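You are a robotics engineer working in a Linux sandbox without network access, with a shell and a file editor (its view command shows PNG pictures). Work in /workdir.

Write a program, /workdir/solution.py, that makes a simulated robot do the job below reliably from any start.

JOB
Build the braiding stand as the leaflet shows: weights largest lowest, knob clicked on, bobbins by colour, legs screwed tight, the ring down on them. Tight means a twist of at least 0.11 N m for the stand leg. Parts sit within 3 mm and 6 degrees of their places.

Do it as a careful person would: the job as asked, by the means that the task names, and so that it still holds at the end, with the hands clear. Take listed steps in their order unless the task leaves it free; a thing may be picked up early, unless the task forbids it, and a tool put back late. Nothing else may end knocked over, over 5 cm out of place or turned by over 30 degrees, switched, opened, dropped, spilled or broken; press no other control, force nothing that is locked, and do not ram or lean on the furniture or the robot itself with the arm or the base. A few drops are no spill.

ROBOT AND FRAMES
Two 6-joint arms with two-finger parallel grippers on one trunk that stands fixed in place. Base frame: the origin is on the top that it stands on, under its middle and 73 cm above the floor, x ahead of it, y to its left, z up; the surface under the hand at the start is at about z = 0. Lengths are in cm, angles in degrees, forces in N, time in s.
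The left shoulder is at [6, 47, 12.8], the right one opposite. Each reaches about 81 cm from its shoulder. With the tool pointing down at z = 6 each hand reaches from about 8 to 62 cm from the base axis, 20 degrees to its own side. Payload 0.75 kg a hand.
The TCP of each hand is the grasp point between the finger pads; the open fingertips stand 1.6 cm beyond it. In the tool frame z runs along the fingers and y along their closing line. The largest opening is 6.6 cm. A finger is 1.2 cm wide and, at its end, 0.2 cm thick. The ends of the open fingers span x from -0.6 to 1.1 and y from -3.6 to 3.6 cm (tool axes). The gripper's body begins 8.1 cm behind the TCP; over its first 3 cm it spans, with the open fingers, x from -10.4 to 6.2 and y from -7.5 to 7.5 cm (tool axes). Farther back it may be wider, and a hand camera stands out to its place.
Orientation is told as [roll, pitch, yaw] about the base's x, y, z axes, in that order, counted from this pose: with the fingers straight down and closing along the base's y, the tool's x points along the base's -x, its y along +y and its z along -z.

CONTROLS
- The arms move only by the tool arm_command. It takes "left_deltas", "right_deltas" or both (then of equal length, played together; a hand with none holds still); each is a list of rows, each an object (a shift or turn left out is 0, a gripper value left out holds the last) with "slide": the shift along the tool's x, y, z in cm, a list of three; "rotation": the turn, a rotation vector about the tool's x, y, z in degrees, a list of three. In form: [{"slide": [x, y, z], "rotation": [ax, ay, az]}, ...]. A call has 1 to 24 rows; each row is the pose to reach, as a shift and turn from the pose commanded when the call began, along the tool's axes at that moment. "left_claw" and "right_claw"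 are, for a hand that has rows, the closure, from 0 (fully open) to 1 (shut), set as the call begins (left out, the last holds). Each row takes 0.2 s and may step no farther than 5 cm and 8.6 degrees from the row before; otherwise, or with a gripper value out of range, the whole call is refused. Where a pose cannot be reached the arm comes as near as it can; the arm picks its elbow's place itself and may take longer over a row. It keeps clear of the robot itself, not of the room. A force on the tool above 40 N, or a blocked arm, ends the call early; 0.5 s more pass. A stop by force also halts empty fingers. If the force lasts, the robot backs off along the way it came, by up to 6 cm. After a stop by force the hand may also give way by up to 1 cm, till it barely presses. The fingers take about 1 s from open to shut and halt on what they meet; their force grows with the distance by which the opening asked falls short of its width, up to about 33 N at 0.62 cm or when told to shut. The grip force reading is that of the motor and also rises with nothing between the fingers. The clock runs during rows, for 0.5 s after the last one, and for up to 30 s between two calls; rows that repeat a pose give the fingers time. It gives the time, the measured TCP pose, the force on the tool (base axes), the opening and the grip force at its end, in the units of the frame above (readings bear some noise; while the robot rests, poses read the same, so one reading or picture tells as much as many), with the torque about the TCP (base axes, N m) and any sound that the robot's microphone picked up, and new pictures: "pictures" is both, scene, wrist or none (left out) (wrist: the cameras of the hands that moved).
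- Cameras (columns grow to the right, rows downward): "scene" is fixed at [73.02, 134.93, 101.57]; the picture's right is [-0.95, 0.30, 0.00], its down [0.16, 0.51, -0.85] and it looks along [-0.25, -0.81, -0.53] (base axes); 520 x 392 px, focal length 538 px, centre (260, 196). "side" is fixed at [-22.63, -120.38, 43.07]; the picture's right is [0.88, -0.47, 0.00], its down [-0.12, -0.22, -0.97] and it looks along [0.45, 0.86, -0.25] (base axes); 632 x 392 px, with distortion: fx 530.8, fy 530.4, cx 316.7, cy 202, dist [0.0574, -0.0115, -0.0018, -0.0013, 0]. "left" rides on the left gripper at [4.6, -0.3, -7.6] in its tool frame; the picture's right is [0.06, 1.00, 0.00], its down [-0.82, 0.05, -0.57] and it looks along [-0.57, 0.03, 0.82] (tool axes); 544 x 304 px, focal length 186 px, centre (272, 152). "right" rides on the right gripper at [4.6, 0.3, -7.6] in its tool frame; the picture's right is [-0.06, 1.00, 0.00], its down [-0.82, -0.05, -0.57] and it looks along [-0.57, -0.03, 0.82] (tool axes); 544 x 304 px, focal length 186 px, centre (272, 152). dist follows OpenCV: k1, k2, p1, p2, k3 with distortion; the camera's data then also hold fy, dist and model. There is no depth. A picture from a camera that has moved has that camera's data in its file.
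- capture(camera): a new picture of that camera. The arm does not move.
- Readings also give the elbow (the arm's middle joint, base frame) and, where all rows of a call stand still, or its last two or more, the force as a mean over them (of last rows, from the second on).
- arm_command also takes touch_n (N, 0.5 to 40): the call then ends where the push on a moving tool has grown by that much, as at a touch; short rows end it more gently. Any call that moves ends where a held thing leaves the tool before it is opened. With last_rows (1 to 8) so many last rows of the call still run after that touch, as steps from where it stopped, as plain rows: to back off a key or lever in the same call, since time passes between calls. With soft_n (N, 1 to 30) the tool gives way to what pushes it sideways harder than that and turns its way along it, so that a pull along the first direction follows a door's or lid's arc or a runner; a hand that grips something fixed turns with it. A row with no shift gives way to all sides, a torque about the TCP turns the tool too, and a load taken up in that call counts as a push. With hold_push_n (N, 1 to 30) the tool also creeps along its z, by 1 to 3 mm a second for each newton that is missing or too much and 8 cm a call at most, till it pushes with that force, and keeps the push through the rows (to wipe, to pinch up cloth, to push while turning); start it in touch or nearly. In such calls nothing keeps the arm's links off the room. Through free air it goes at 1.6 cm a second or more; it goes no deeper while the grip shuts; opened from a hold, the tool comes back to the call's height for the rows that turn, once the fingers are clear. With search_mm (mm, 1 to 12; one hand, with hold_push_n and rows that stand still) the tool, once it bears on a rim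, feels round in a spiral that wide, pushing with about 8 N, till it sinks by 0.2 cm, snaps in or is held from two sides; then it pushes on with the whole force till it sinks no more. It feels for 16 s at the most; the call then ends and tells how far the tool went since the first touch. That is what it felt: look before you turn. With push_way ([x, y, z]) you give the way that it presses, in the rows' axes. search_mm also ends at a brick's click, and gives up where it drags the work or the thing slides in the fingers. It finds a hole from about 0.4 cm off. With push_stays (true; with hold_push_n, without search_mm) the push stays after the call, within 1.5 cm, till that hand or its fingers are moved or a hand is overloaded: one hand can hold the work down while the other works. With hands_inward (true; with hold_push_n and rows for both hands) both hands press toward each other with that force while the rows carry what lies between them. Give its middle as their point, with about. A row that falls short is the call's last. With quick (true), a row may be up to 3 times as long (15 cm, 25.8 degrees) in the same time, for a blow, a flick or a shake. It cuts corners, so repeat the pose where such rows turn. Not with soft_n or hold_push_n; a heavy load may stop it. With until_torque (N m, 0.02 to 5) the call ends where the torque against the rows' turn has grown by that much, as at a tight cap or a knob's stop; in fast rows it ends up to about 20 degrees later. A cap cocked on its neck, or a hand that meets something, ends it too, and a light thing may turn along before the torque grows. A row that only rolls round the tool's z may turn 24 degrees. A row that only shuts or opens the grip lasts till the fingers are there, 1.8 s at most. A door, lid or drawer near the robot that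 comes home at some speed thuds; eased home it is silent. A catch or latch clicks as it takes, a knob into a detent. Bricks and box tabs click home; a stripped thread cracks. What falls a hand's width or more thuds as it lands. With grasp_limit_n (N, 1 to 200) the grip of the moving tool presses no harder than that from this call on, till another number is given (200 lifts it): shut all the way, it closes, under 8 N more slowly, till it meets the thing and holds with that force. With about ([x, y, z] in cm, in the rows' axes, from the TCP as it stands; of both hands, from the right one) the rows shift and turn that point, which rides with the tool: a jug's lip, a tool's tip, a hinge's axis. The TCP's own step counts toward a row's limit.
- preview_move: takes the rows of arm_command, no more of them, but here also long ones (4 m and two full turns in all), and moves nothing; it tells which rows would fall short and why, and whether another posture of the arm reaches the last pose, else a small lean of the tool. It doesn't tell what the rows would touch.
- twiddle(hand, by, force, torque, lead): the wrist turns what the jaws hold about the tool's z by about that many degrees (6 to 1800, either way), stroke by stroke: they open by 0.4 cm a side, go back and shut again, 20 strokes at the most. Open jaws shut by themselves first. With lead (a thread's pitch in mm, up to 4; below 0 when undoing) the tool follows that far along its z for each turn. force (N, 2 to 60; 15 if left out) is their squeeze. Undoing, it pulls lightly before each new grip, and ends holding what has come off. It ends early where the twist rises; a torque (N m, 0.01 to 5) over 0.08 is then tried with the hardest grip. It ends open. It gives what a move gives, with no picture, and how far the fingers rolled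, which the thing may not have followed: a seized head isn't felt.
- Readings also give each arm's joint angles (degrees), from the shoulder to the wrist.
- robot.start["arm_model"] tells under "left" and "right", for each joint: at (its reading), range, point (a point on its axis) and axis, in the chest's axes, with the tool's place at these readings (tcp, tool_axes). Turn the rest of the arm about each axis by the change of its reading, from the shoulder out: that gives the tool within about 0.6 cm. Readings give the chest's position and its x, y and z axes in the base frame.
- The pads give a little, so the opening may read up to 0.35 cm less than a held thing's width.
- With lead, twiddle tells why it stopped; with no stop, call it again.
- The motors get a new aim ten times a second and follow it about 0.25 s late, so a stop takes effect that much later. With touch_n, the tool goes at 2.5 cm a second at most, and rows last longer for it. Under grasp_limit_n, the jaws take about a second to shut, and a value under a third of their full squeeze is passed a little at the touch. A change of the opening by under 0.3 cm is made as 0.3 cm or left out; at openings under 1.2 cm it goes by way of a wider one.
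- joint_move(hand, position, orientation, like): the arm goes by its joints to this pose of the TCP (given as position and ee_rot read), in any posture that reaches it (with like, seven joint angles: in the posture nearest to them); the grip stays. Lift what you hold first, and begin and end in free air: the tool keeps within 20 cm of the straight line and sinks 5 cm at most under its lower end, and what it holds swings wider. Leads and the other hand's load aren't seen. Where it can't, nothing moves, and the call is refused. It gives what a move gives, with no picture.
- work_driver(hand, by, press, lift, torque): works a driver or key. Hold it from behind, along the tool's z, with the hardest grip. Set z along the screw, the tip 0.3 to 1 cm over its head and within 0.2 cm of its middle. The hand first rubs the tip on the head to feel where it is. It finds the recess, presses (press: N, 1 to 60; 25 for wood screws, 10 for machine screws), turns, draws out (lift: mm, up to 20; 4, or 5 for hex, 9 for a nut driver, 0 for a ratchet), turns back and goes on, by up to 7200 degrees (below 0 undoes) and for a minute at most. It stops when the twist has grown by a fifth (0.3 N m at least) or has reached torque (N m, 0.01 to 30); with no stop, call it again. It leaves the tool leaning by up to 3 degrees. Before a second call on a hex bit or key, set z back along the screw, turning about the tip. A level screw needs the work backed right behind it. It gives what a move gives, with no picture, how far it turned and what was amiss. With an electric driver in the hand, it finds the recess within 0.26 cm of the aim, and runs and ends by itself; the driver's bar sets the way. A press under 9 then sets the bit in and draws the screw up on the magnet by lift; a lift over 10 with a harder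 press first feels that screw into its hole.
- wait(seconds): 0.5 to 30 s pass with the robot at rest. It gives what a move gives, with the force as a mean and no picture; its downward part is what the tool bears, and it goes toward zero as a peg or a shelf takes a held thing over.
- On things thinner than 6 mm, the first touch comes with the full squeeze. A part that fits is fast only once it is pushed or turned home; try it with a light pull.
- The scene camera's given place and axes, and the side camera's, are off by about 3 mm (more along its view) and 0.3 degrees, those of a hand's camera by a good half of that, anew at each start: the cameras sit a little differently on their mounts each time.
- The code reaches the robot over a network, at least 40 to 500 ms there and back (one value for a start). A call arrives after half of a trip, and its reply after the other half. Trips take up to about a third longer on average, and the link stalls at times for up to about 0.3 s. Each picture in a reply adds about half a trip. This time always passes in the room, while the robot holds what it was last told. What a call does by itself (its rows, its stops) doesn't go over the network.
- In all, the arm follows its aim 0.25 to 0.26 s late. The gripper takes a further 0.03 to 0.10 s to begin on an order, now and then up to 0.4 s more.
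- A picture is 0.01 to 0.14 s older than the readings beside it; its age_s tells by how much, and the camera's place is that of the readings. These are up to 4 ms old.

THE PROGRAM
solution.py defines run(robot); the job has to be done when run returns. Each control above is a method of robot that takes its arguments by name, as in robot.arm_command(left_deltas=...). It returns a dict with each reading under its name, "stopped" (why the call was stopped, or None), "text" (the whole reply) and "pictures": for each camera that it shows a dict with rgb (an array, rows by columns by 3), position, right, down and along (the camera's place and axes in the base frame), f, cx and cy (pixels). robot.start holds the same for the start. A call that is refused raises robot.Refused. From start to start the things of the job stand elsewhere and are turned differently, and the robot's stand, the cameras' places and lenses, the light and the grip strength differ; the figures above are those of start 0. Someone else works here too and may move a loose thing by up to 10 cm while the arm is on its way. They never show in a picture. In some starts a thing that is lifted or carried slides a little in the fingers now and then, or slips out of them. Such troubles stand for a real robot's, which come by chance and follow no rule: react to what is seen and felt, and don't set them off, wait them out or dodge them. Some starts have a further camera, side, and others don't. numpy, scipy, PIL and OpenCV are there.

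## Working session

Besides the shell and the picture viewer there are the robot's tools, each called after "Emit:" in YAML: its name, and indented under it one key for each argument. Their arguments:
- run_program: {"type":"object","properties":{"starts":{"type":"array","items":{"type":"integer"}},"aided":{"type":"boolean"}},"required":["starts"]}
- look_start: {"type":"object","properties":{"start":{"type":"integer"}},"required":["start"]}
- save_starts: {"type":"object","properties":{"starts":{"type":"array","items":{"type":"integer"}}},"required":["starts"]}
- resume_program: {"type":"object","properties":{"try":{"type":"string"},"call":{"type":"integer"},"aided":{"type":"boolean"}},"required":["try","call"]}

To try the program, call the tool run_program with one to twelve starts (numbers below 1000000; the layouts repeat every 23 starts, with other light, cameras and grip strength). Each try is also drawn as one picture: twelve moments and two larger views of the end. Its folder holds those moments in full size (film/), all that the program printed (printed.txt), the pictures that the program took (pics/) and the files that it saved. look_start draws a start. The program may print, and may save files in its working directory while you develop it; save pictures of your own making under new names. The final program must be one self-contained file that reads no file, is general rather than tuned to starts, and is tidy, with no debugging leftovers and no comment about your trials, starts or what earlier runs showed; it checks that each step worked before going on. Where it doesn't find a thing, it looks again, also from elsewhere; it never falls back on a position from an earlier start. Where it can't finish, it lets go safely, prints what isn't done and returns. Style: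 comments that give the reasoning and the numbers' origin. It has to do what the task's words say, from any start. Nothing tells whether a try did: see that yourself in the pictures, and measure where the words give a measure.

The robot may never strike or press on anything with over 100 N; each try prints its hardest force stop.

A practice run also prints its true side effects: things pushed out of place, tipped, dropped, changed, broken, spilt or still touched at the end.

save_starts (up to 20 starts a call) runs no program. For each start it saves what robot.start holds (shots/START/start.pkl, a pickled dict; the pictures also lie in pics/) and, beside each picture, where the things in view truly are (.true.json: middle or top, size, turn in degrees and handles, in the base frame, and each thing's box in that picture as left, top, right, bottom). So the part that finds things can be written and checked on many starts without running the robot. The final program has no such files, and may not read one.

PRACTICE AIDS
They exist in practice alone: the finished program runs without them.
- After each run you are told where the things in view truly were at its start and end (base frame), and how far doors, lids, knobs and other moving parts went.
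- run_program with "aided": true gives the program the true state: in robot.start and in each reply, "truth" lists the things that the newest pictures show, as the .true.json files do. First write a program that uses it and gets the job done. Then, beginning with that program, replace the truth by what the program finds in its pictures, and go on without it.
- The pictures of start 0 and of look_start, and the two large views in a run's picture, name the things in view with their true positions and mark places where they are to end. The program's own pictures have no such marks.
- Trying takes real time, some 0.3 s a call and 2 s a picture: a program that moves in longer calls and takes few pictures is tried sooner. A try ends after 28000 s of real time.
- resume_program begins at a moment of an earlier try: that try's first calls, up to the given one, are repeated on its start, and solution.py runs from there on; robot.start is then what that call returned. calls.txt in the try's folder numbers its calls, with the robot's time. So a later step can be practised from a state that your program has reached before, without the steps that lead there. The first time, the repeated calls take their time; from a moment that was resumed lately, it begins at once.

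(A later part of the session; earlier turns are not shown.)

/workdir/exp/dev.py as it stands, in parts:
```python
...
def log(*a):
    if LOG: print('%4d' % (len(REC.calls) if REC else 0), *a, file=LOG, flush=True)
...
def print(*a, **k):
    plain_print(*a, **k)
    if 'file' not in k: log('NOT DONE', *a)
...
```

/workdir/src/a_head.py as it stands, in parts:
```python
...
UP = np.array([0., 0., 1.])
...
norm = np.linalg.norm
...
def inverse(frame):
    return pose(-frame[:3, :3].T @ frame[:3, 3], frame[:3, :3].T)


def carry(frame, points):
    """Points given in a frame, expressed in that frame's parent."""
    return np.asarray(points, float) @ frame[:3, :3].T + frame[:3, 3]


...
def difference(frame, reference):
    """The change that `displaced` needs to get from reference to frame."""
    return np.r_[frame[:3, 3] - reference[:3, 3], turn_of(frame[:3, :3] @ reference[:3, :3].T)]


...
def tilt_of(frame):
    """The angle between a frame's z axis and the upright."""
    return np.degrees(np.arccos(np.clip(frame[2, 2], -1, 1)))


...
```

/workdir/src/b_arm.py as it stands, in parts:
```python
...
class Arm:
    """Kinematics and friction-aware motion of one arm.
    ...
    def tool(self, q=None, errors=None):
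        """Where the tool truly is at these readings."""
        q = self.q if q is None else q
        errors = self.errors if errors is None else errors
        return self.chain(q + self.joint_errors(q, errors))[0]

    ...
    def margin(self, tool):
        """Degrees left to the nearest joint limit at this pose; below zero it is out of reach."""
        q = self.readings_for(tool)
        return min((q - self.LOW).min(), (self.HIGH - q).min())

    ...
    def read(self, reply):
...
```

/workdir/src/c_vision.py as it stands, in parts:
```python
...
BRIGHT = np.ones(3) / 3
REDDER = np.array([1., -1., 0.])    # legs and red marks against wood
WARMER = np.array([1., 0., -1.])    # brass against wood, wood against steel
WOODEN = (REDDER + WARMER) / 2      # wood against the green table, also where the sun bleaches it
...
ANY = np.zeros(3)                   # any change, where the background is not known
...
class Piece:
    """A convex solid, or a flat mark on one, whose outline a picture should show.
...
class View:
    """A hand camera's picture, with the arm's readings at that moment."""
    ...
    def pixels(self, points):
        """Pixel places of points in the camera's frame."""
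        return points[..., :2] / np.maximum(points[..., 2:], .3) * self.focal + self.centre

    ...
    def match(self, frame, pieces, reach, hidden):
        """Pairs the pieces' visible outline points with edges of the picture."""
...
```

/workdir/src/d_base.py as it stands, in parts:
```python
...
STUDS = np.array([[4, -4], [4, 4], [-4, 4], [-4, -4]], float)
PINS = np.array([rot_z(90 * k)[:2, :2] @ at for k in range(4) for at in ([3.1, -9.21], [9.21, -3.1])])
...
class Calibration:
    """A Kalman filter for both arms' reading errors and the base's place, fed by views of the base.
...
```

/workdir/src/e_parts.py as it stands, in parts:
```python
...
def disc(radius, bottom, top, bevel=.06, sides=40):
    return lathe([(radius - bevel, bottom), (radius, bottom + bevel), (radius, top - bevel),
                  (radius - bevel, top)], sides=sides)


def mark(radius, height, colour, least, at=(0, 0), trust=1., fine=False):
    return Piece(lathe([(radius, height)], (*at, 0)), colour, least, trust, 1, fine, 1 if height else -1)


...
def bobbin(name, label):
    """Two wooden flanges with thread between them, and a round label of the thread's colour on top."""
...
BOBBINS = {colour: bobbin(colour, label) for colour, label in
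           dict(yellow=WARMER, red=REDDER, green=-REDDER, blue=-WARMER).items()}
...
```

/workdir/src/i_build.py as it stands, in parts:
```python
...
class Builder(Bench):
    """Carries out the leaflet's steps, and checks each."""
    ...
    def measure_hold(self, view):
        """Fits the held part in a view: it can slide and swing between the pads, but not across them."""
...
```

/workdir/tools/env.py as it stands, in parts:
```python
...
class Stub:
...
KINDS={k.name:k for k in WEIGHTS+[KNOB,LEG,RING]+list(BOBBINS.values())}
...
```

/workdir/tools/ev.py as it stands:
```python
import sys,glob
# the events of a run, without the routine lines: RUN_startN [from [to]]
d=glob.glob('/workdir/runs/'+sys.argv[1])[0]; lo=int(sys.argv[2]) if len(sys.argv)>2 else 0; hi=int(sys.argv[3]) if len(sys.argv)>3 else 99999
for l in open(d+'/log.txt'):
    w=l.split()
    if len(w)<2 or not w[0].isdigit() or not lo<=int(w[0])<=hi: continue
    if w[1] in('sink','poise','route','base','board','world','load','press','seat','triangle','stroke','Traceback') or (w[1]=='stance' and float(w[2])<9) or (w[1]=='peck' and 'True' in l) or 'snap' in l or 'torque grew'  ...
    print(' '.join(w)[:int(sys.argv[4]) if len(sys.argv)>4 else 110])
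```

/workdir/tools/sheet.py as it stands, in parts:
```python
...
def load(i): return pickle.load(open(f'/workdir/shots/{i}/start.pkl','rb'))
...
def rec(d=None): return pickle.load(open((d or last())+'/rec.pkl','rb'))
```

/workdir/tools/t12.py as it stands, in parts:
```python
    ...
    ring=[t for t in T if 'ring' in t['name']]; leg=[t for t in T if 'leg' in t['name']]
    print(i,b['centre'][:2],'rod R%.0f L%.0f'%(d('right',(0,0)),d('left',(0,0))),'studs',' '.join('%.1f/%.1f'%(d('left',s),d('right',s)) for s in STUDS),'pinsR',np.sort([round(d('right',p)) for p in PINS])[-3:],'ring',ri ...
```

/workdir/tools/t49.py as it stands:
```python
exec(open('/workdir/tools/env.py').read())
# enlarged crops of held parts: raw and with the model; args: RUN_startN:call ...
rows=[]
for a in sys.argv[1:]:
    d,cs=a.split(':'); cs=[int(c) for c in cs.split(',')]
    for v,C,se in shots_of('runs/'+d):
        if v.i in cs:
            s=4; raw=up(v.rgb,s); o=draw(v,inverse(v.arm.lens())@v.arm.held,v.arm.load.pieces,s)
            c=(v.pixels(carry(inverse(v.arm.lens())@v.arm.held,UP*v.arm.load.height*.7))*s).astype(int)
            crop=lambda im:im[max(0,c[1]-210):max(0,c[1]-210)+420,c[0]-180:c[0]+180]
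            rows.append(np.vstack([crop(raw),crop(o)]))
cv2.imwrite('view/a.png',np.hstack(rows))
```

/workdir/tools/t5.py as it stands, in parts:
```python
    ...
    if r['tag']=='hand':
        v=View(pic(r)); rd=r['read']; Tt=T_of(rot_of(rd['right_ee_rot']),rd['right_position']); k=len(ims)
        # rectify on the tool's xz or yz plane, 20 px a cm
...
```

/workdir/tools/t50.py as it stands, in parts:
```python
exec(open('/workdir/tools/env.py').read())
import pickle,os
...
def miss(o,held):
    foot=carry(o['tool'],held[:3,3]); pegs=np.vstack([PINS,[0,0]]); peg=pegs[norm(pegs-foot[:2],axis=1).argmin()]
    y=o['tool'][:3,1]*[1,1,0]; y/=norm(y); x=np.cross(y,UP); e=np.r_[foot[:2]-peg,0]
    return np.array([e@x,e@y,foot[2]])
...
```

```bash
cd /workdir && cat > tools/t51.py <<'EOF'
exec(open('/workdir/tools/t50.py').read().split("if __name__")[0])
class A: pass
def mk(o,held):
    v=View.__new__(View); v.i,v.rgb,v.focal,v.centre,v.fingers=o['i'],o['rgb'],o['focal'],o['centre'],o['fingers']
    v.log=np.log(v.rgb.astype(np.float32)+10); v.hidden=v.fingers; a=A(); a.lens=lambda:o['lens']; a.held=held.copy(); a.load=KINDS[o['kind']]; a.width=2; v.arm=a
    return v
lean=lambda o:180-tilt_of(o['held'])
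def residuals(S,held=lambda o:o['held']):
    R={}
    for o in S:
        v=mk(o,held(o)); f=inverse(o['lens'])@held(o)
        pts,n,t,which,trust=v.match(f,v.arm.load.pieces,3,v.fingers); seen=carry(f,pts)
        m=((t-v.pixels(seen))*n).sum(1)*seen[:,2]/v.focal
        part=np.where(abs(n[:,0])>.7,1,np.where(n[:,1]<0,0,2))
        for k in range(7):
            for p in range(3):
                s=(which==k)&(part==p)
                if s.sum()>2: R.setdefault((k,p),[]).append((np.median(m[s&(trust>0)]) if (s&(trust>0)).sum()>1 else np.nan,(trust[s]>0).mean(),s.sum()))
    for k in range(7):
        print('  ',['top flange','thread','low flange','top rim','label','inner','hole'][k].ljust(10),'  '.join('%s %+.3f sd %.3f seen %.2f n%3d'%(['far','side','near'][p],np.nanmedian(np.array(R[k,p])[:,0]),np.nanstd(np.array(R[k,p])[:,0]),np.array(R[k,p])[:,1].mean(),np.array(R[k,p])[:,2].mean()) if (k,p) in R else ' '*36 for p in range(3)))
if __name__=='__main__':
  import warnings; warnings.simplefilter('ignore')
  for lo,hi in ((0,5),(5,12),(12,19),(19,40)):
    S=[o for o in out if not o['seat'] and 'bobbin' in o['kind'] and lo<=lean(o)<hi][::2]; print(lo,len(S)); residuals(S)
EOF
python3 tools/t51.py
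```

```text
0 150
   top flange far +0.002 sd 0.009 seen 1.00 n 24  side +0.098 sd 0.000 seen 1.00 n  3  near -0.001 sd 0.035 seen 0.97 n 28
   thread     far -0.004 sd 0.008 seen 0.99 n 22  side +0.009 sd 0.011 seen 0.89 n  7                                      
   low flange far -0.094 sd 0.088 seen 0.24 n 22  side -0.040 sd 0.080 seen 0.26 n 13                                      
   top rim    far +0.019 sd 0.029 seen 0.96 n 23  side +0.012 sd 0.000 seen 1.00 n  3  near -0.006 sd 0.024 seen 0.96 n 28
   label      far -0.004 sd 0.008 seen 1.00 n 22  side +0.002 sd 0.013 seen 0.85 n  3  near +0.002 sd 0.043 seen 0.93 n 26
   inner      far -0.000 sd 0.011 seen 1.00 n 11  side +0.003 sd 0.007 seen 1.00 n 17  near +0.002 sd 0.013 seen 1.00 n 11
   hole       far +0.016 sd 0.013 seen 1.00 n  6  side +0.009 sd 0.010 seen 1.00 n 10  near +0.011 sd 0.018 seen 1.00 n  6
5 60
   top flange far +0.003 sd 0.020 seen 0.99 n 23                                        near -0.005 sd 0.050 seen 1.00 n 28
   thread     far -0.007 sd 0.008 seen 1.00 n 22  side +0.006 sd 0.011 seen 0.91 n 10                                      
   low flange far +0.080 sd 0.085 seen 0.33 n 23  side +0.045 sd 0.057 seen 0.40 n 18                                      
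   top rim    far +0.002 sd 0.030 seen 0.98 n 22                                        near -0.016 sd 0.044 seen 0.98 n 28
   label      far -0.006 sd 0.004 seen 1.00 n 22  side +0.000 sd 0.027 seen 0.96 n  3  near +0.021 sd 0.049 seen 0.98 n 26
   inner      far +0.002 sd 0.006 seen 1.00 n 12  side +0.006 sd 0.010 seen 1.00 n 14  near +0.003 sd 0.006 seen 1.00 n 11
   hole       far +0.021 sd 0.007 seen 1.00 n  7  side +0.012 sd 0.014 seen 1.00 n  8  near +0.007 sd 0.016 seen 1.00 n  6
12 50
   top flange far +0.007 sd 0.009 seen 1.00 n 23                                        near -0.007 sd 0.044 seen 0.99 n 27
   thread     far -0.011 sd 0.025 seen 1.00 n 23  side +0.012 sd 0.012 seen 0.91 n 12                                      
   low flange far +0.101 sd 0.041 seen 0.45 n 23  side +0.057 sd 0.043 seen 0.54 n 21                                      
   top rim    far +0.006 sd 0.034 seen 0.99 n 22                                        near -0.019 sd 0.044 seen 0.99 n 27
   label      far -0.005 sd 0.008 seen 1.00 n 21  side +0.035 sd 0.036 seen 0.88 n  3  near +0.012 sd 0.050 seen 0.96 n 26
   inner      far -0.003 sd 0.010 seen 1.00 n 12  side +0.007 sd 0.007 seen 0.98 n 11  near +0.006 sd 0.015 seen 0.98 n 12
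   hole       far +0.021 sd 0.011 seen 1.00 n  7  side +0.006 sd 0.014 seen 1.00 n  6  near +0.002 sd 0.020 seen 1.00 n  7
19 54
   top flange far +0.004 sd 0.010 seen 0.99 n 23                                        near -0.049 sd 0.044 seen 0.98 n 27
   thread     far -0.007 sd 0.033 seen 1.00 n 25  side +0.019 sd 0.023 seen 0.96 n 14                                      
   low flange far +0.103 sd 0.041 seen 0.45 n 26  side +0.063 sd 0.047 seen 0.64 n 22                                      
   top rim    far +0.004 sd 0.024 seen 0.99 n 22                                        near -0.057 sd 0.044 seen 0.99 n 27
   label      far -0.001 sd 0.012 seen 1.00 n 23  side -0.012 sd 0.002 seen 1.00 n  5  near -0.003 sd 0.014 seen 0.89 n 27
   inner      far -0.001 sd 0.010 seen 0.98 n 12  side +0.004 sd 0.004 seen 0.91 n  8  near +0.008 sd 0.014 seen 0.91 n 12
   hole       far +0.022 sd 0.013 seen 1.00 n  7  side +0.011 sd 0.011 seen 1.00 n  4  near -0.009 sd 0.019 seen 1.00 n  7
```

```bash
cd /workdir && cat > tools/t52.py <<'EOF'
exec(open('/workdir/tools/t51.py').read().split("if __name__")[0])
seen=set(); F=[]
for o in out:
    if (o['run'],o['grip']) not in seen: seen.add((o['run'],o['grip'])); F.append(o)
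if __name__=='__main__':
 for grp in ('bobbin','weight','knob'):
  for lo,hi in ((0,5),(5,12),(12,19),(19,25),(25,40)):
    S=[o for o in F if grp in o['kind'] and lo<=lean(o)<hi]
    if not S: continue
    D=np.array([np.r_[o['before'][:3,:3].T@(o['held'][:3,3]-o['before'][:3,3]),difference(o['held'],o['before'])[4],o['width']] for o in S])
    # part frame: x toward where the tips lean
    D2=[]
    for o in S:
        z=o['before'][:3,2]; x=np.cross([0,1,0],z); d=o['held'][:3,3]-o['before'][:3,3]; t=carry(o['held'],UP*3.3)-carry(o['before'],UP*3.3)
        D2.append([d@x,d@z,t@x,difference(o['held'],o['before'])[4],o['width']])
    D2=np.array(D2); print(grp,lo,len(S),'foot x, z, top x, swing, width: median',np.median(D2,0),'sd',D2.std(0))
EOF
python3 tools/t52.py; python3 - <<'EOF'
import json,glob
for t in json.load(open(glob.glob('/workdir/shots/3/pics/*scene*.true.json')[0]))[:40] if isinstance(json.load(open(glob.glob('/workdir/shots/3/pics/*scene*.true.json')[0])),list) else [json.load(open(glob.glob('/workdir/shots/3/pics/*scene*.true.json')[0]))]:
    s=str(t)
    if 'bobbin' in s: print(s[:400]); break
EOF
```

```text
{'time_s': 0.0, 'things': [{'name': 'braiding stand base', 'centre': [30.7, -0.1, 4.1], 'size': [23.0, 23.0, 8.2], 'yaw': -92.0, 'tilt': 0, 'foot_top_z': [0.0, 8.2], 'box': [213, 142, 306, 209]}, {'name': 'largest counterweight', 'centre': [53.1, -26.5, 0.6], 'size': [4.8, 4.8, 1.2], 'yaw': 79.0, 'tilt': 0, 'foot_top_z': [0.0, 1.2], 'box': [331, 248, 352, 267]}, {'name': 'large counterweight', 'ceTraceback (most recent call last):
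  File "/workdir/tools/t52.py", line 1, in <module>
    exec(open('/workdir/tools/t51.py').read().split("if __name__")[0])
    ~~~~^^^^^^^^^^^^^^^^^^^^^^^^^^^^^^^^^^^^^^^^^^^^^^^^^^^^^^^^^^^^^^
  File "<string>", line 1
    exec(open('/workdir/tools/t50.py').read().split("
                                                    ^
SyntaxError: unterminated string literal (detected at line 1)
```

```bash
cd /workdir && python3 - <<'EOF'
a=open('tools/t50.py').read().split("if __name__")[0]
b=open('tools/t51.py').read().split("\nif __name__")[0].split('\n',1)[1]
open('tools/held.py','w').write(a+b+'\n')
c=open('tools/t52.py').read().split('\n',1)[1]
open('tools/t52.py','w').write("exec(open('/workdir/tools/held.py').read())\n"+c)
EOF
python3 tools/t52.py; python3 - <<'EOF'
import json,glob
t=json.load(open(glob.glob('/workdir/shots/3/pics/*scene*.true.json')[0]))
print([x for x in t['things'] if 'bobbin' in x['name']][0])
EOF
```

```text
bobbin 0 134 foot x, z, top x, swing, width: median [ 0.04  0.02  0.01 -0.46  2.91] sd [0.08 0.09 0.1  0.75 0.11]
bobbin 5 57 foot x, z, top x, swing, width: median [ 0.09 -0.01  0.04 -0.74  2.92] sd [0.08 0.07 0.09 0.59 0.09]
bobbin 12 38 foot x, z, top x, swing, width: median [ 0.05 -0.02  0.01 -0.85  2.96] sd [0.11 0.05 0.09 0.59 0.08]
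bobbin 19 25 foot x, z, top x, swing, width: median [ 0.04 -0.    0.01 -0.4   2.97] sd [0.15 0.05 0.14 0.72 0.1 ]
bobbin 25 8 foot x, z, top x, swing, width: median [ 0.11 -0.04  0.09 -0.48  3.  ] sd [0.08 0.05 0.09 0.4  0.09]
weight 0 91 foot x, z, top x, swing, width: median [-0.01  0.03 -0.02 -0.07  3.91] sd [0.05 0.07 0.08 1.12 0.78]
weight 5 28 foot x, z, top x, swing, width: median [-0.02  0.01 -0.02  0.04  3.96] sd [0.05 0.06 0.05 0.85 0.75]
weight 19 18 foot x, z, top x, swing, width: median [ 0.04 -0.07  0.01 -0.27  3.24] sd [0.07 0.07 0.07 1.11 0.78]
weight 25 2 foot x, z, top x, swing, width: median [ 0.06 -0.1   0.05 -0.09  3.65] sd [0.04 0.02 0.05 0.19 1.06]
knob 0 20 foot x, z, top x, swing, width: median [ 0.01 -0.    0.01 -0.    2.05] sd [0.04 0.04 0.03 0.3  0.03]
knob 5 7 foot x, z, top x, swing, width: median [ 0.09  0.    0.08 -0.24  2.07] sd [0.05 0.07 0.05 0.24 0.03]
knob 12 1 foot x, z, top x, swing, width: median [-0.05  0.24  0.02  1.27  2.07] sd [0. 0. 0. 0. 0.]
knob 19 3 foot x, z, top x, swing, width: median [ 0.08 -0.02  0.12  0.6   2.08] sd [0.06 0.09 0.05 0.15 0.01]
knob 25 2 foot x, z, top x, swing, width: median [0.04 0.05 0.06 0.41 2.08] sd [0.05 0.06 0.05 0.05 0.02]
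{'name': 'braiding bobbin', 'centre': [28.6, -24.5, 1.8], 'size': [3.4, 3.4, 3.6], 'yaw': 42.0, 'tilt': 0, 'foot_top_z': [0.0, 3.6], 'box': [233, 225, 247, 245]}
```

```bash
cd /workdir && cat > tools/t53.py <<'EOF'
exec(open('/workdir/tools/held.py').read())
import multiprocessing as mp
B=Builder.__new__(Builder)
def variant(name):
    for c,k in BOBBINS.items():
        label=dict(yellow=WARMER, red=REDDER, green=-REDDER, blue=-WARMER)[c]
        P=bobbin(c,label).pieces
        if 'any' in name: P[2]=Piece(disc(1.7,0,.7),ANY,.08,trust=1 if 'T' in name else .5)
        if 'dark' in name: P[2]=Piece(disc(1.7,0,.7),WOODEN-.5*BRIGHT,.05,trust=1 if 'T' in name else .5)
        if 'hole' in name: P[6]=mark(.385,3.6,-BRIGHT,.15)
        if 'rim' in name: P[3]=mark(1.62,3.6,ANY,.1,trust=.3); P[0]=Piece(disc(1.7,2.8,3.6,.1),ANY,.1)
        k.pieces=P
seen=set(); F=[]
for o in out:
    if (o['run'],o['grip']) not in seen: seen.add((o['run'],o['grip'])); F.append(o)
F=[o for o in F if 'bobbin' in o['kind'] and lean(o)>5]+[o for o in F if 'bobbin' in o['kind'] and lean(o)<5][::3]
S=[o for o in out if o['seat'] and 'bobbin' in o['kind']]; S=[o for o in S if lean(o)>5]+[o for o in S if lean(o)<5][::3]
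def work(name):
    variant(name); res=[]
    def fit(o):
        global log
        lg=[]; log=lambda *a: lg.append(a); v=mk(o,o['before']); B.measure_hold(v); return v.arm.held,float(lg[0][0].split()[1])
    for lo,hi in ((0,5),(5,12),(12,40)):
        D=[];E=[]
        for o in F:
            if lo<=lean(o)<hi:
                h,s=fit(o); z=o['before'][:3,2]; x=np.cross([0,1,0],z); d=h[:3,3]-o['before'][:3,3]; D.append([d@x,d@z,difference(h,o['before'])[4],s])
        for o in S:
            if lo<=lean(o)<hi: E.append(miss(o,fit(o)[0]))
        D=np.array(D);E=np.array(E)
        res.append('  %2d first x,z,swing,share %s sd %s | seat %s mad %s n>.3: %d'%(lo,np.median(D,0),D.std(0)[:3],np.median(E,0),np.median(abs(E-np.median(E,0)),0)[:2]*1.48,(abs(E[:,0])>.3).sum()))
    return name+'\n'+'\n'.join(res)
if __name__=='__main__':
    with mp.Pool(2) as p:
        for r in p.imap(work,sys.argv[1:]): print(r,flush=True)
EOF
time OMP_NUM_THREADS=1 python3 tools/t53.py now any anyT dark
```

```text
now
   0 first x,z,swing,share [ 0.03  0.03 -0.52  0.8 ] sd [0.08 0.09 0.81] | seat [ 0.02 -0.01  2.26] mad [0.05 0.04] n>.3: 0
   5 first x,z,swing,share [ 0.09 -0.   -0.74  0.77] sd [0.09 0.07 0.62] | seat [0.07 0.   2.26] mad [0.07 0.03] n>.3: 0
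  12 first x,z,swing,share [ 0.06 -0.02 -0.67  0.77] sd [0.13 0.06 0.66] | seat [0.09 0.01 2.25] mad [0.08 0.05] n>.3: 3
any
   0 first x,z,swing,share [ 0.01  0.03 -0.34  0.89] sd [0.08 0.09 0.83] | seat [ 0.01 -0.02  2.26] mad [0.05 0.05] n>.3: 0
   5 first x,z,swing,share [ 0.06  0.01 -0.4   0.85] sd [0.1  0.08 0.66] | seat [0.05 0.   2.27] mad [0.06 0.03] n>.3: 0
  12 first x,z,swing,share [ 0.01 -0.   -0.02  0.84] sd [0.11 0.06 0.66] | seat [0.03 0.   2.26] mad [0.07 0.04] n>.3: 0
anyT
   0 first x,z,swing,share [-0.01  0.03 -0.17  0.88] sd [0.09 0.09 0.91] | seat [-0.01 -0.03  2.28] mad [0.05 0.05] n>.3: 0
   5 first x,z,swing,share [ 0.02  0.03 -0.1   0.86] sd [0.09 0.08 0.65] | seat [0.02 0.   2.28] mad [0.06 0.04] n>.3: 0
  12 first x,z,swing,share [-0.03  0.02  0.27  0.84] sd [0.11 0.06 0.69] | seat [ 0.02 -0.    2.27] mad [0.07 0.04] n>.3: 0
Still running in the background as job /tmp/bash_jobs.1000/2037555f2fc4 (pid 9543).
```

```bash
cd /workdir && kill -- -$(cat /tmp/bash_jobs.1000/2037555f2fc4/pid) 2>/dev/null; python3 tools/ev.py 031_start87 270 400 130; awk '$1>=410 && $1<=443' runs/031_start83/log.txt | grep -v "poise\|route\|stance" | cut -c1-110; python3 - <<'EOF'
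exec(open('/workdir/tools/env.py').read())
r=rec('runs/031_start87')
for i,(n,kw,rp) in enumerate(r['calls']):
    if 'out of reach' in rp.get('text',''):
        t=rp['text']; print(i+1,t[:500].replace('\n',' | '),rp['right_position'],rp['right_ee_rot'],rp['right_joint angles'])
EOF
```

```text
272 close red bobbin 0.92 291 [ 42.25 -18.76 0.26] 0
272 close red bobbin 0.92 291 [ 42.26 -18.76 0.26] 0
281 grip 2.81 [-0.05 0. -0.09 0. -1.03 0. ]
300 INSTALL red bobbin [3.1 9.21 2.2 ]
300 move 7.0 relay 7.0 [ 18.54 -40.95 0.03] 0
300 right lean 28 [ 39.5 -6.43 146.36 -10.17 66.77 165.79] [ 72.59 20.11 102.74 14.11 30.37 -25.71]
304 close red bobbin 0.87 330 [ 19.02 -41.09 0.29] 0
304 close red bobbin 0.79 295 [ 19.01 -41.1 0.26] 0
306 FAILURE the right arm fell short of a pose
312 move 14.2 relay 17.7 [ 19.02 -41.09 0.29] 0
312 right lean 28 [ 38.45 -6.44 145.6 -10.62 67.37 164.91] [ 72.86 19.8 103.24 14.27 30.19 -25.95]
314 FAILURE the right arm fell short of a pose
319 move 30.3 relay 33.4 [ 19.02 -41.09 0.29] 0
319 right lean 28 [ 38.45 -6.45 145.6 -10.62 67.37 164.91] [ 72.87 19.79 103.25 14.35 30.2 -26.09]
321 FAILURE the right arm fell short of a pose
326 move 31.0 relay 33.8 [ 19.02 -41.09 0.29] 0
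326 right lean 20 [ 26.28 -11.29 147.52 -1.34 63.56 -2.71] [ 81.9 43.04 60.38 -15.52 88.84 -49.85]
328 close red bobbin 0.96 252 [ 19.11 -41.06 0.28] 0
328 close red bobbin 0.96 250 [ 19.11 -41.06 0.25] 0
336 grip 2.81 [-0.07 0. -0.26 -0. -1.08 -0. ]
355 INSTALL green bobbin [9.21 3.1 2.2 ]
355 move 0.6 relay 0.6 [ 28.93 -32.46 -0.03] 0
355 right lean 8 [ 32.66 -6.74 140.66 -0.45 37.76 3.28] [70.77 44.49 55.61 0.5 71.44 -2.36]
359 close green bobbin 0.84 269 [ 29.61 -32.5 0.12] 0
359 close green bobbin 0.26 87 [ 28.72 -32.69 -0.03] 0
365 grip 2.81 [-0.01 0. -0.05 0. -0.98 -0. ]
386 INSTALL green bobbin [-9.21 -3.1 2.2 ]
386 move 0.2 relay 0.2 [45.36 -8.11 -0.08] 0
386 right lean 0 [ 44.66 46.66 55.72 0.12 77.22 -15.17] [55.63 21.42 95.66 0.12 62.54 -2.36]
389 close green bobbin 0.88 275 [45.56 -8.03 0.08] 0
389 close green bobbin 0.87 278 [45.55 -8.04 0.1 ] 0
398 grip 2.83 [ 0.16 0. 0.18 -0. -0.64 0. ]
 411   close blue bobbin 0.92 333 [ 24.24 -14.82  -0.01] 0
 411   close blue bobbin 0.92 333 [ 24.24 -14.82  -0.01] 0
 417    sink 2.09 F -1
 419  grip 3.02 [-0.09  0.    0.09  0.   -0.44 -0.  ]
 422   load 0.76 231 [-0.06  0.04  0.06  0.39 -0.22 -0.  ] 3.02
 422   base 0.24 28 [-0.04  0.03 -0.01 -0.03 -0.08 -0.03]
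 424   load 0.76 230 [-0.   -0.01  0.    0.21 -0.06  0.  ] 3.02
 424   base 0.26 22 [-0.03  0.1   0.02 -0.06 -0.14 -0.06]
 424 FAILURE the base is not where it was
 427 board [32.5 10.   0. ] 0.55
 427   base 0.97 145 [-0.08  0.34  0.29  0.   -0.11  0.13]
 429   load 0.75 230 [ 0.02  0.01 -0.01 -0.15  0.2   0.  ] 3.02
 429   base 0.90 127 [-0.   -0.04 -0.06 -0.    0.08 -0.11]
 431   load 0.77 232 [-0.01 -0.02  0.02  0.22 -0.09 -0.  ] 3.02
 431   base 0.93 80 [-0.   -0.03  0.01  0.02  0.05  0.  ]
 434    sink 4.17 F 1
 435    sink 3.93 F 2
 436    sink 3.70 F 1
 436  peck [-0. -0.] True [-0.04  0.04 -0.7 ]
 438    sink 2.33 F 4
 440   load 0.77 234 [-0.01  0.01  0.   -0.01 -0.03  0.  ] 3.02
 440   base 0.92 54 [-0.    0.02  0.01 -0.01 -0.03  0.03]
 440  seat [-0.04  0.04  0.14] 
 443 INSTALL blue bobbin [ 9.21 -3.1   2.2 ]
 443  move 0.2 relay 0.2 [ 44.75 -29.71  -0.02] 0
 443   right lean 0 [23.75 22.83 98.55  0.28 58.24 -6.35] [63.45 40.69 62.65  0.28 76.14 31.75]
306 time: 511.1 | left_position: [33.73, 46.26, 29.36] | left_ee_rot: [-3.7, -0.8, 4.4] | left_contact_force: [-0.3, -0.2, -0.6] | left_torque: [-0.01, 0.01, 0.0] | left_grip_width: 6.6 | left_gripper_force: 0.0 | left_joint angles: [-1.1, -15.0, 0.0, 93.5, 3.7, 100.5, 3.9] | left_elbow: [4.01, 46.99, 43.31] | right_position: [18.44, -40.86, 7.94] | right_ee_rot: [0.1, -26.0, -119.9] | right_contact_force: [2.2, 1.4, 1.1] | right_torque: [-0.09, 0.06, 0.02] | right_grip_width: 4.99 | right_gripper_force: 0.0 | right_joint angles [18.44, -40.86, 7.94] [0.1, -26.0, -119.9] [39.4, -16.4, 0.0, 141.8, -9.2, 79.2, 162.9]
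314 time: 537.0 | left_position: [33.73, 46.26, 29.36] | left_ee_rot: [-3.7, -0.8, 4.4] | left_contact_force: [0.1, 0.5, 1.1] | left_torque: [0.01, 0.0, 0.0] | left_grip_width: 6.6 | left_gripper_force: 0.0 | left_joint angles: [-1.1, -15.0, 0.0, 93.5, 3.7, 100.5, 3.9] | left_elbow: [4.01, 46.99, 43.31] | right_position: [19.06, -41.02, 8.24] | right_ee_rot: [-0.1, -26.3, -118.5] | right_contact_force: [3.5, 3.0, 1.2] | right_torque: [-0.12, 0.18, -0.01] | right_grip_width: 6.6 | right_gripper_force: 0.0 | right_joint angles: [3 [19.06, -41.02, 8.24] [-0.1, -26.3, -118.5] [38.5, -16.0, 0.0, 140.8, -10.0, 79.8, 160.9]
321 time: 562.6 | left_position: [33.73, 46.26, 29.36] | left_ee_rot: [-3.7, -0.8, 4.4] | left_contact_force: [0.1, 0.3, 0.2] | left_torque: [-0.02, 0.0, 0.01] | left_grip_width: 6.6 | left_gripper_force: 0.2 | left_joint angles: [-1.1, -15.0, 0.0, 93.5, 3.7, 100.5, 3.9] | left_elbow: [4.01, 46.99, 43.31] | right_position: [19.05, -41.0, 8.25] | right_ee_rot: [-0.2, -25.9, -118.8] | right_contact_force: [2.9, 3.3, 0.8] | right_torque: [-0.14, 0.15, -0.02] | right_grip_width: 6.6 | right_gripper_force: 0.0 | right_joint angles: [ [19.05, -41.0, 8.25] [-0.2, -25.9, -118.8] [38.2, -16.2, 0.0, 140.9, -9.8, 79.6, 160.9]
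```

```bash
cd /workdir && python3 - <<'EOF'
exec(open('/workdir/tools/env.py').read())
r=rec('runs/031_start87')
for i,(n,kw,rp) in enumerate(r['calls']):
    if 'out of reach' in rp.get('text',''):
        t=rp['text']; k=t.index('out of reach'); print(i+1,t[max(0,k-200):k+400].replace('\n',' | '))
EOF
python3 tools/t49.py 031_start83:422,424,429 >/dev/null; python3 - <<'EOF'
import cv2,numpy as np
d='/workdir/runs/031_start83/'
cv2.imwrite('/workdir/view/a.png',np.vstack([cv2.imread(d+f) for f in ('s0424_load.jpg','s0431_load.jpg')]))
EOF
```

```text
306 .4, 1.1] | right_torque: [-0.09, 0.06, 0.02] | right_grip_width: 4.99 | right_gripper_force: 0.0 | right_joint angles: [39.4, -16.4, 0.0, 141.8, -9.2, 79.2, 162.9] | right_elbow: [3.9, -48.79, 43.3] | right hand out of reach, approached as far as the arm can: row 1 (row 1: the arm would meet the robot's body; short by 1.0 cm and 3.0 degrees) | right joints allow a turn about the tool's z of: [10.0, 0.0] | chest position: [0.01, -0.01, 12.79] | chest axes: [[1.0, 0.0, 0.0], [0.0, 1.0, 0.0], [0.0, 0.0, 1.0]]
314  1.2] | right_torque: [-0.12, 0.18, -0.01] | right_grip_width: 6.6 | right_gripper_force: 0.0 | right_joint angles: [38.5, -16.0, 0.0, 140.8, -10.0, 79.8, 160.9] | right_elbow: [3.99, -48.62, 43.29] | right hand out of reach, approached as far as the arm can: row 15 (row 15: the arm would meet the robot's body; short by 0.3 cm and 1.0 degrees) | right joints allow a turn about the tool's z of: [10.0, 0.0] | chest position: [0.01, -0.01, 12.79] | chest axes: [[1.0, 0.0, 0.0], [0.0, 1.0, 0.0], [0.0, 0.0, 1.0]]
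321 3, 0.8] | right_torque: [-0.14, 0.15, -0.02] | right_grip_width: 6.6 | right_gripper_force: 0.0 | right_joint angles: [38.2, -16.2, 0.0, 140.9, -9.8, 79.6, 160.9] | right_elbow: [3.92, -48.59, 43.3] | right hand out of reach, approached as far as the arm can: row 22 (row 22: the arm would meet the robot's body; short by 0.3 cm and 1.0 degrees) | right joints allow a turn about the tool's z of: [10.0, 0.0] | chest position: [0.01, -0.01, 12.79] | chest axes: [[1.0, 0.0, 0.0], [0.0, 1.0, 0.0], [0.0, 0.0, 1.0]]
```

View /workdir/view/a.png

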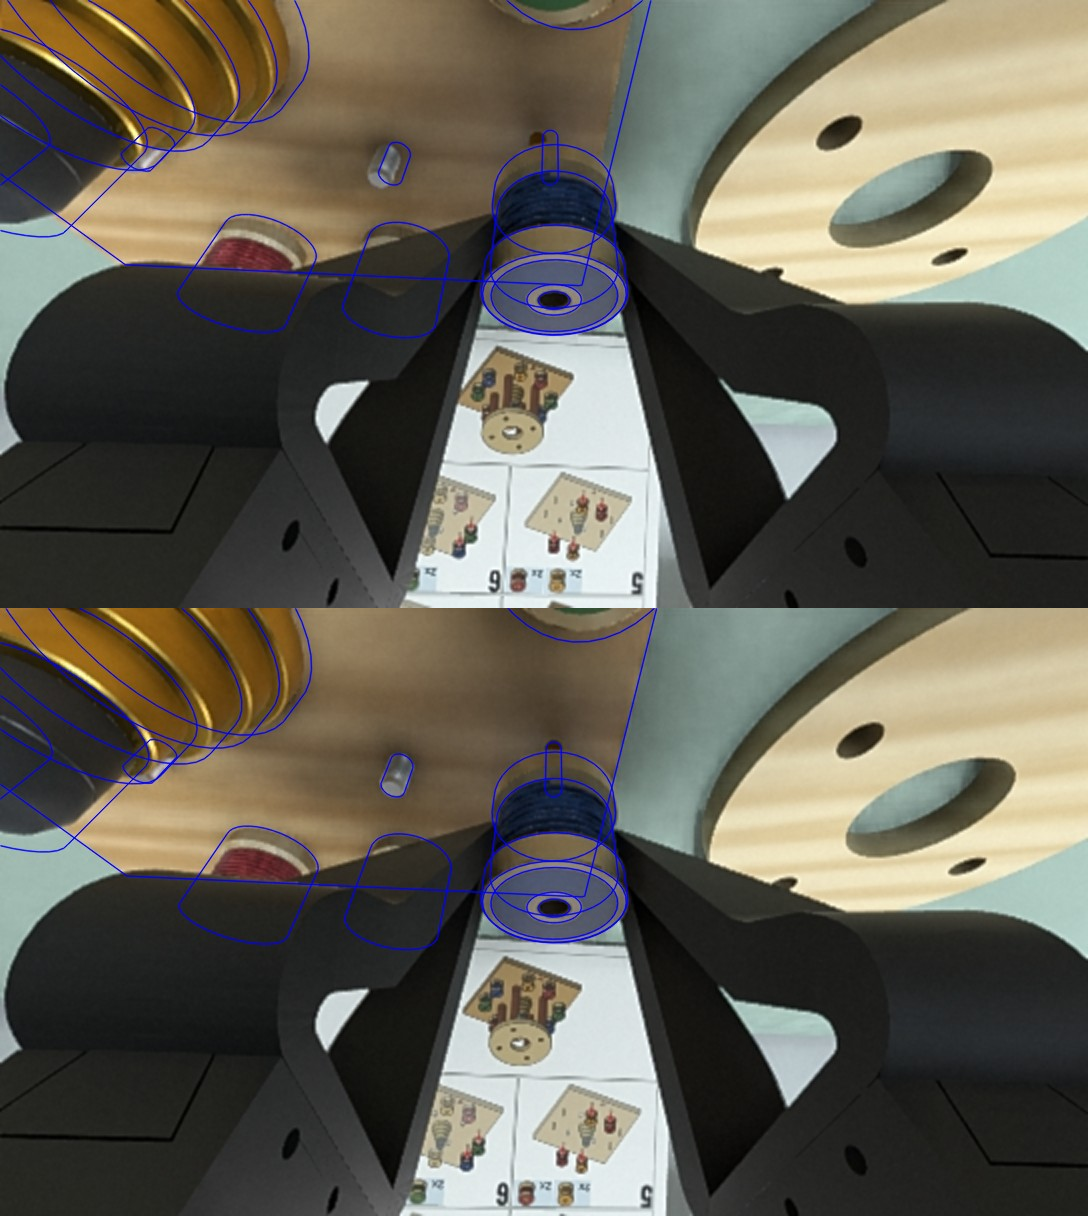

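```bash
cd /workdir && cat > tools/t54.py <<'EOF'
exec(open('/workdir/tools/env.py').read())
# the foot's place (base frame, from the peg) call by call
d,lo,hi='runs/'+sys.argv[1],int(sys.argv[2]),int(sys.argv[3]); r=rec(d)
arms={k:Arm(Stub(r['start']),k) for k in ('left','right')}; C=Calibration([arms['left'],arms['right']]); side=None; st=None
L={}
for l in open(d+'/log.txt'):
    w=l.split()
    if len(w)>1 and w[0].isdigit() and w[1] in('peck','sink','poise'): L[int(w[0])]=' '.join(w[1:])
for i,(n,kw,rp) in enumerate(r['calls']):
    if i+1 in r['states']: st=r['states'][i+1]; C.state[:]=st['state']; side=kw.get('camera',side)
    if 'left_position' in rp:
        for a in arms.values(): a.read(rp)
    if lo<=i+1<=hi and n!='capture':
        a=arms[side]; f=carry(inverse(C.base)@a.tool(),st['held'][:3,3]); pegs=np.vstack([PINS,STUDS,[0,0]]); f[:2]-=pegs[norm(pegs-f[:2],axis=1).argmin()]
        print(i+1,f,a.q,a.force,L.get(i+1,''))
EOF
python3 tools/t54.py 031_start97 239 272; python3 tools/t54.py 031_start91 484 513
```

```text
239 [-0.1  -0.12  4.9 ] [-83.46  -2.89 126.17  27.72  55.19 -93.14] [-1.  -1.1 -1.2] poise 0.12 0.50
240 [ 0.02 -0.14  4.96] [-83.43  -2.88 126.08  28.01  55.25 -93.62] [ 0.2  1.4 -1.8] poise 0.01 0.56
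241 [ 0.06 -0.01  4.52] [-83.47  -1.94 126.    28.22  55.43 -93.6 ] [-1.1  5.4  6.9] 
242 [ 0.07 -0.05  4.5 ] [-83.57  -1.85 125.99  28.43  55.4  -93.72] [-2.3  3.8 12.1] sink 4.50 F 12
243 [ 0.08 -0.11  4.46] [-83.71  -1.57 125.79  28.64  55.57 -93.72] [-3.   5.1 16.8] peck [-0. -0.] False [ 0.08 -0.11 0.06]
244 [ 0.05 -0.4   5.39] [-83.58  -3.35 125.78  28.21  55.36 -93.74] [ 0.6 -5.4 -1. ] 
246 [-0.02 -0.28  4.96] [-83.61  -2.54 125.8   28.2   55.27 -93.73] [0.4 0.4 2.7] poise 0.18 0.56
247 [ 0.03 -0.08  5.01] [-83.59  -2.57 125.75  28.24  55.86 -93.53] [ 0.3 -1.9 -2.1] poise 0.05 0.61
248 [-0.01 -0.05  4.48] [-83.59  -1.58 125.73  28.2   55.62 -93.04] [-1.1  3.5  3.5] 
249 [ 0.01 -0.07  4.48] [-83.87  -1.2  125.38  28.58  56.19 -93.44] [-3.   7.6 14.2] sink 4.48 F 14
250 [ 0.02 -0.12  4.47] [-83.88  -1.1  125.31  28.63  56.18 -93.42] [-3.   4.2 17.2] peck [-0.04 0.04] False [ 0.02 -0.12 0.07]
251 [-0.07 -0.39  5.24] [-83.8   -2.8  125.5   28.19  55.67 -93.23] [ 0.7 -4.8 -1.1] 
253 [-0.02 -0.2   5.36] [-83.97  -2.94 125.54  28.53  56.18 -93.63] [ 0.8 -1.5 -1.4] poise 0.03 0.96
254 [-0.09  0.02  4.5 ] [-83.98  -1.25 125.39  28.39  56.39 -93.33] [-1.5  4.3  6.5] 
255 [-0.08  0.    4.5 ] [-83.99  -1.16 125.28  28.39  56.5  -93.33] [-3.5  6.1 12.1] sink 4.50 F 12
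256 [-0.05 -0.03  4.49] [-84.1   -0.86 124.99  28.56  56.87 -93.3 ] [-4.1  5.9 15.2] peck [-0.04 0.04] False [-0.05 -0.03 0.09]
257 [-0.03 -0.25  5.31] [-84.    -2.51 125.11  28.41  56.62 -93.04] [ 0.7 -3.5 -2.9] 
259 [ 0.16 -0.19  5.51] [-83.95  -2.68 125.02  28.88  56.97 -93.82] [ 0.3  0.3 -1.1] poise 0.08 1.11
260 [ 0.12 -0.09  4.99] [-83.9   -1.79 125.04  28.73  56.87 -93.31] [-0.3  2.9  0.4] poise 0.06 0.59
261 [0.1  0.04 4.51] [-83.91  -0.82 124.97  28.7   56.98 -93.15] [-2.4  4.4  4.2] 
262 [0.1  0.01 4.5 ] [-84.19  -0.54 124.77  29.1   57.32 -93.24] [-3.6  7.6 14.3] sink 4.50 F 14
263 [ 0.15 -0.04  4.48] [-84.19  -0.37 124.62  29.2   57.39 -93.23] [-2.5  6.8 16.3] peck [0.04 0.08] False [ 0.15 -0.04 0.08]
264 [ 0.16 -0.28  5.28] [-83.92  -1.98 124.66  28.74  57.08 -93.21] [ 0.8 -5.4 -1.7] 
266 [-0.03 -0.06  5.31] [-83.99  -2.1  124.68  28.28  57.66 -92.94] [-0.2  1.4 -2. ] poise 0.08 0.91
267 [ 0.06 -0.2   5.38] [-84.02  -2.1  124.6   28.6   57.47 -93.13] [ 0.3 -3.  -0.7] poise 0.09 0.98
268 [-0.   -0.12  5.38] [-84.04  -2.15 124.61  28.41  57.67 -93.02] [ 0.2  0.8 -2.1] poise 0.04 0.98
269 [-0.    0.06  4.53] [-83.99  -0.49 124.51  28.43  57.7  -92.8 ] [-2.3  4.2  5.3] 
270 [0.01 0.06 4.52] [-84.28  -0.3  124.45  28.92  57.91 -93.03] [-2.   5.3 12.8] sink 4.52 F 13
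271 [0.03 0.03 4.5 ] [-84.28  -0.17 124.33  28.94  58.01 -92.99] [-3.   3.8 17.5] peck [-0. 0.12] False [0.03 0.03 0.1 ]
272 [ 0.01 -0.22  5.29] [-84.11  -1.75 124.36  28.51  57.75 -92.92] [ 0.5 -3.9 -1.5] 
484 [-0.01  0.04  5.5 ] [ 56.22  47.78  46.61  12.11  67.11 -35.58] [1.4 1.4 1.1] poise 0.10 1.10
485 [-0.04 -0.08  4.89] [ 56.23  47.93  47.52  12.53  66.19 -35.77] [-1.  -1.5  1.1] poise 0.12 0.49
486 [0.08 0.01 4.78] [ 56.22  47.98  47.53  12.15  66.3  -35.66] [1.5 1.5 0. ] poise 0.12 0.38
487 [-0.12  0.08  4.91] [ 56.23  47.98  47.45  12.33  65.85 -36.02] [4.5 6.8 1.7] poise 0.08 0.51
488 [-0.05  0.01  4.48] [ 56.23  48.48  47.19  12.33  66.18 -35.85] [ -8.  -11.6   3.8] 
489 [-0.07  0.02  4.48] [ 56.22  48.62  46.9   12.36  66.39 -35.9 ] [-1.6 -3.8  5.6] sink 4.48 F 6
490 [-0.16  0.05  4.48] [ 56.23  48.77  46.67  12.41  66.36 -35.89] [ -7.  -10.1   6.1] peck [-0. -0.] False [-0.16 0.05 0.08]
491 [-0.1   0.02  4.45] [ 56.21  48.71  46.81  12.43  66.39 -35.96] [ 9.4 14.4 -0.1] 
493 [-0.04  0.03  4.84] [ 56.19  48.13  47.21  12.4   66.3  -36.  ] [ 8.  12.1 -0.6] poise 0.03 0.44
494 [0.08 0.03 4.87] [ 56.18  48.13  47.04  12.21  66.73 -35.71] [ 1.4  0.5 -1.3] poise 0.08 0.47
495 [-0.04  0.09  4.96] [ 56.15  48.11  47.02  12.34  66.41 -35.6 ] [ 3.6  4.9 -0.9] poise 0.06 0.56
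496 [0.04 0.02 4.46] [ 56.16  48.59  46.92  12.33  66.61 -35.58] [-3.4 -4.9  2.7] 
497 [-0.02  0.07  4.47] [ 56.15  48.61  46.93  12.4   66.4  -35.6 ] [-6.  -7.6  2.3] sink 4.47 F 2
498 [-0.04  0.05  4.46] [ 56.18  48.59  47.    12.4   66.3  -35.6 ] [1.6 2.8 7.6] peck [ 0.04 -0. ] False [-0.04 0.05 0.06]
499 [-0.03  0.05  5.02] [ 56.12  48.12  46.88  12.53  66.65 -35.78] [ 8.1 13.2 -1.3] 
501 [ 0.01 -0.03  4.87] [ 56.16  48.    47.39  12.53  66.38 -35.46] [4.4 6.1 1. ] poise 0.03 0.47
502 [ 0.13 -0.13  4.66] [ 56.15  48.1   47.51  12.6   66.62 -35.56] [-1.8 -3.1  1.3] 
503 [ 0.12 -0.13  4.46] [ 56.16  48.28  47.52  12.6   66.5  -35.57] [-3.5 -4.6  2.9] sink 4.46 F 3
504 [ 0.04 -0.09  4.49] [ 56.14  48.69  46.67  12.62  67.06 -35.59] [ -8.4 -11.6   3.6] sink 4.49 F 4
505 [-0.04 -0.02  4.47] [ 56.12  48.72  46.73  12.68  66.73 -35.62] [-0.7 -0.9  6.1] peck [ 0.04 -0.04] False [-0.04 -0.02 0.07]
506 [ 0.01 -0.03  4.78] [ 56.08  48.43  46.71  12.72  66.98 -35.66] [ 6.7 11.  -1.5] 
508 [0.13 0.01 4.86] [ 56.09  48.4   46.5   12.35  67.38 -35.36] [-5.6 -6.7 -2. ] poise 0.06 0.46
509 [0.09 0.08 5.15] [ 56.09  48.38  46.02  12.22  67.71 -35.48] [-2.6 -3.5 -0.8] poise 0.05 0.75
510 [ 0.04 -0.05  4.46] [ 56.1   48.88  46.36  12.64  67.25 -35.79] [-5.7 -7.9  1.7] 
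511 [ 0.04 -0.05  4.46] [ 56.09  48.88  46.36  12.69  67.25 -35.8 ] [-3.8 -3.9  3.9] sink 4.46 F 4
512 [-0.02 -0.02  4.47] [ 56.07  49.12  45.9   12.72  67.49 -35.8 ] [-5.8 -9.4  3.9] peck [ 0.12 -0. ] False [-0.02 -0.02 0.07]
513 [ 0.05 -0.01  4.76] [ 56.07  48.52  46.52  12.62  67.19 -35.59] [ 8.5 12.4 -0.6] 
```

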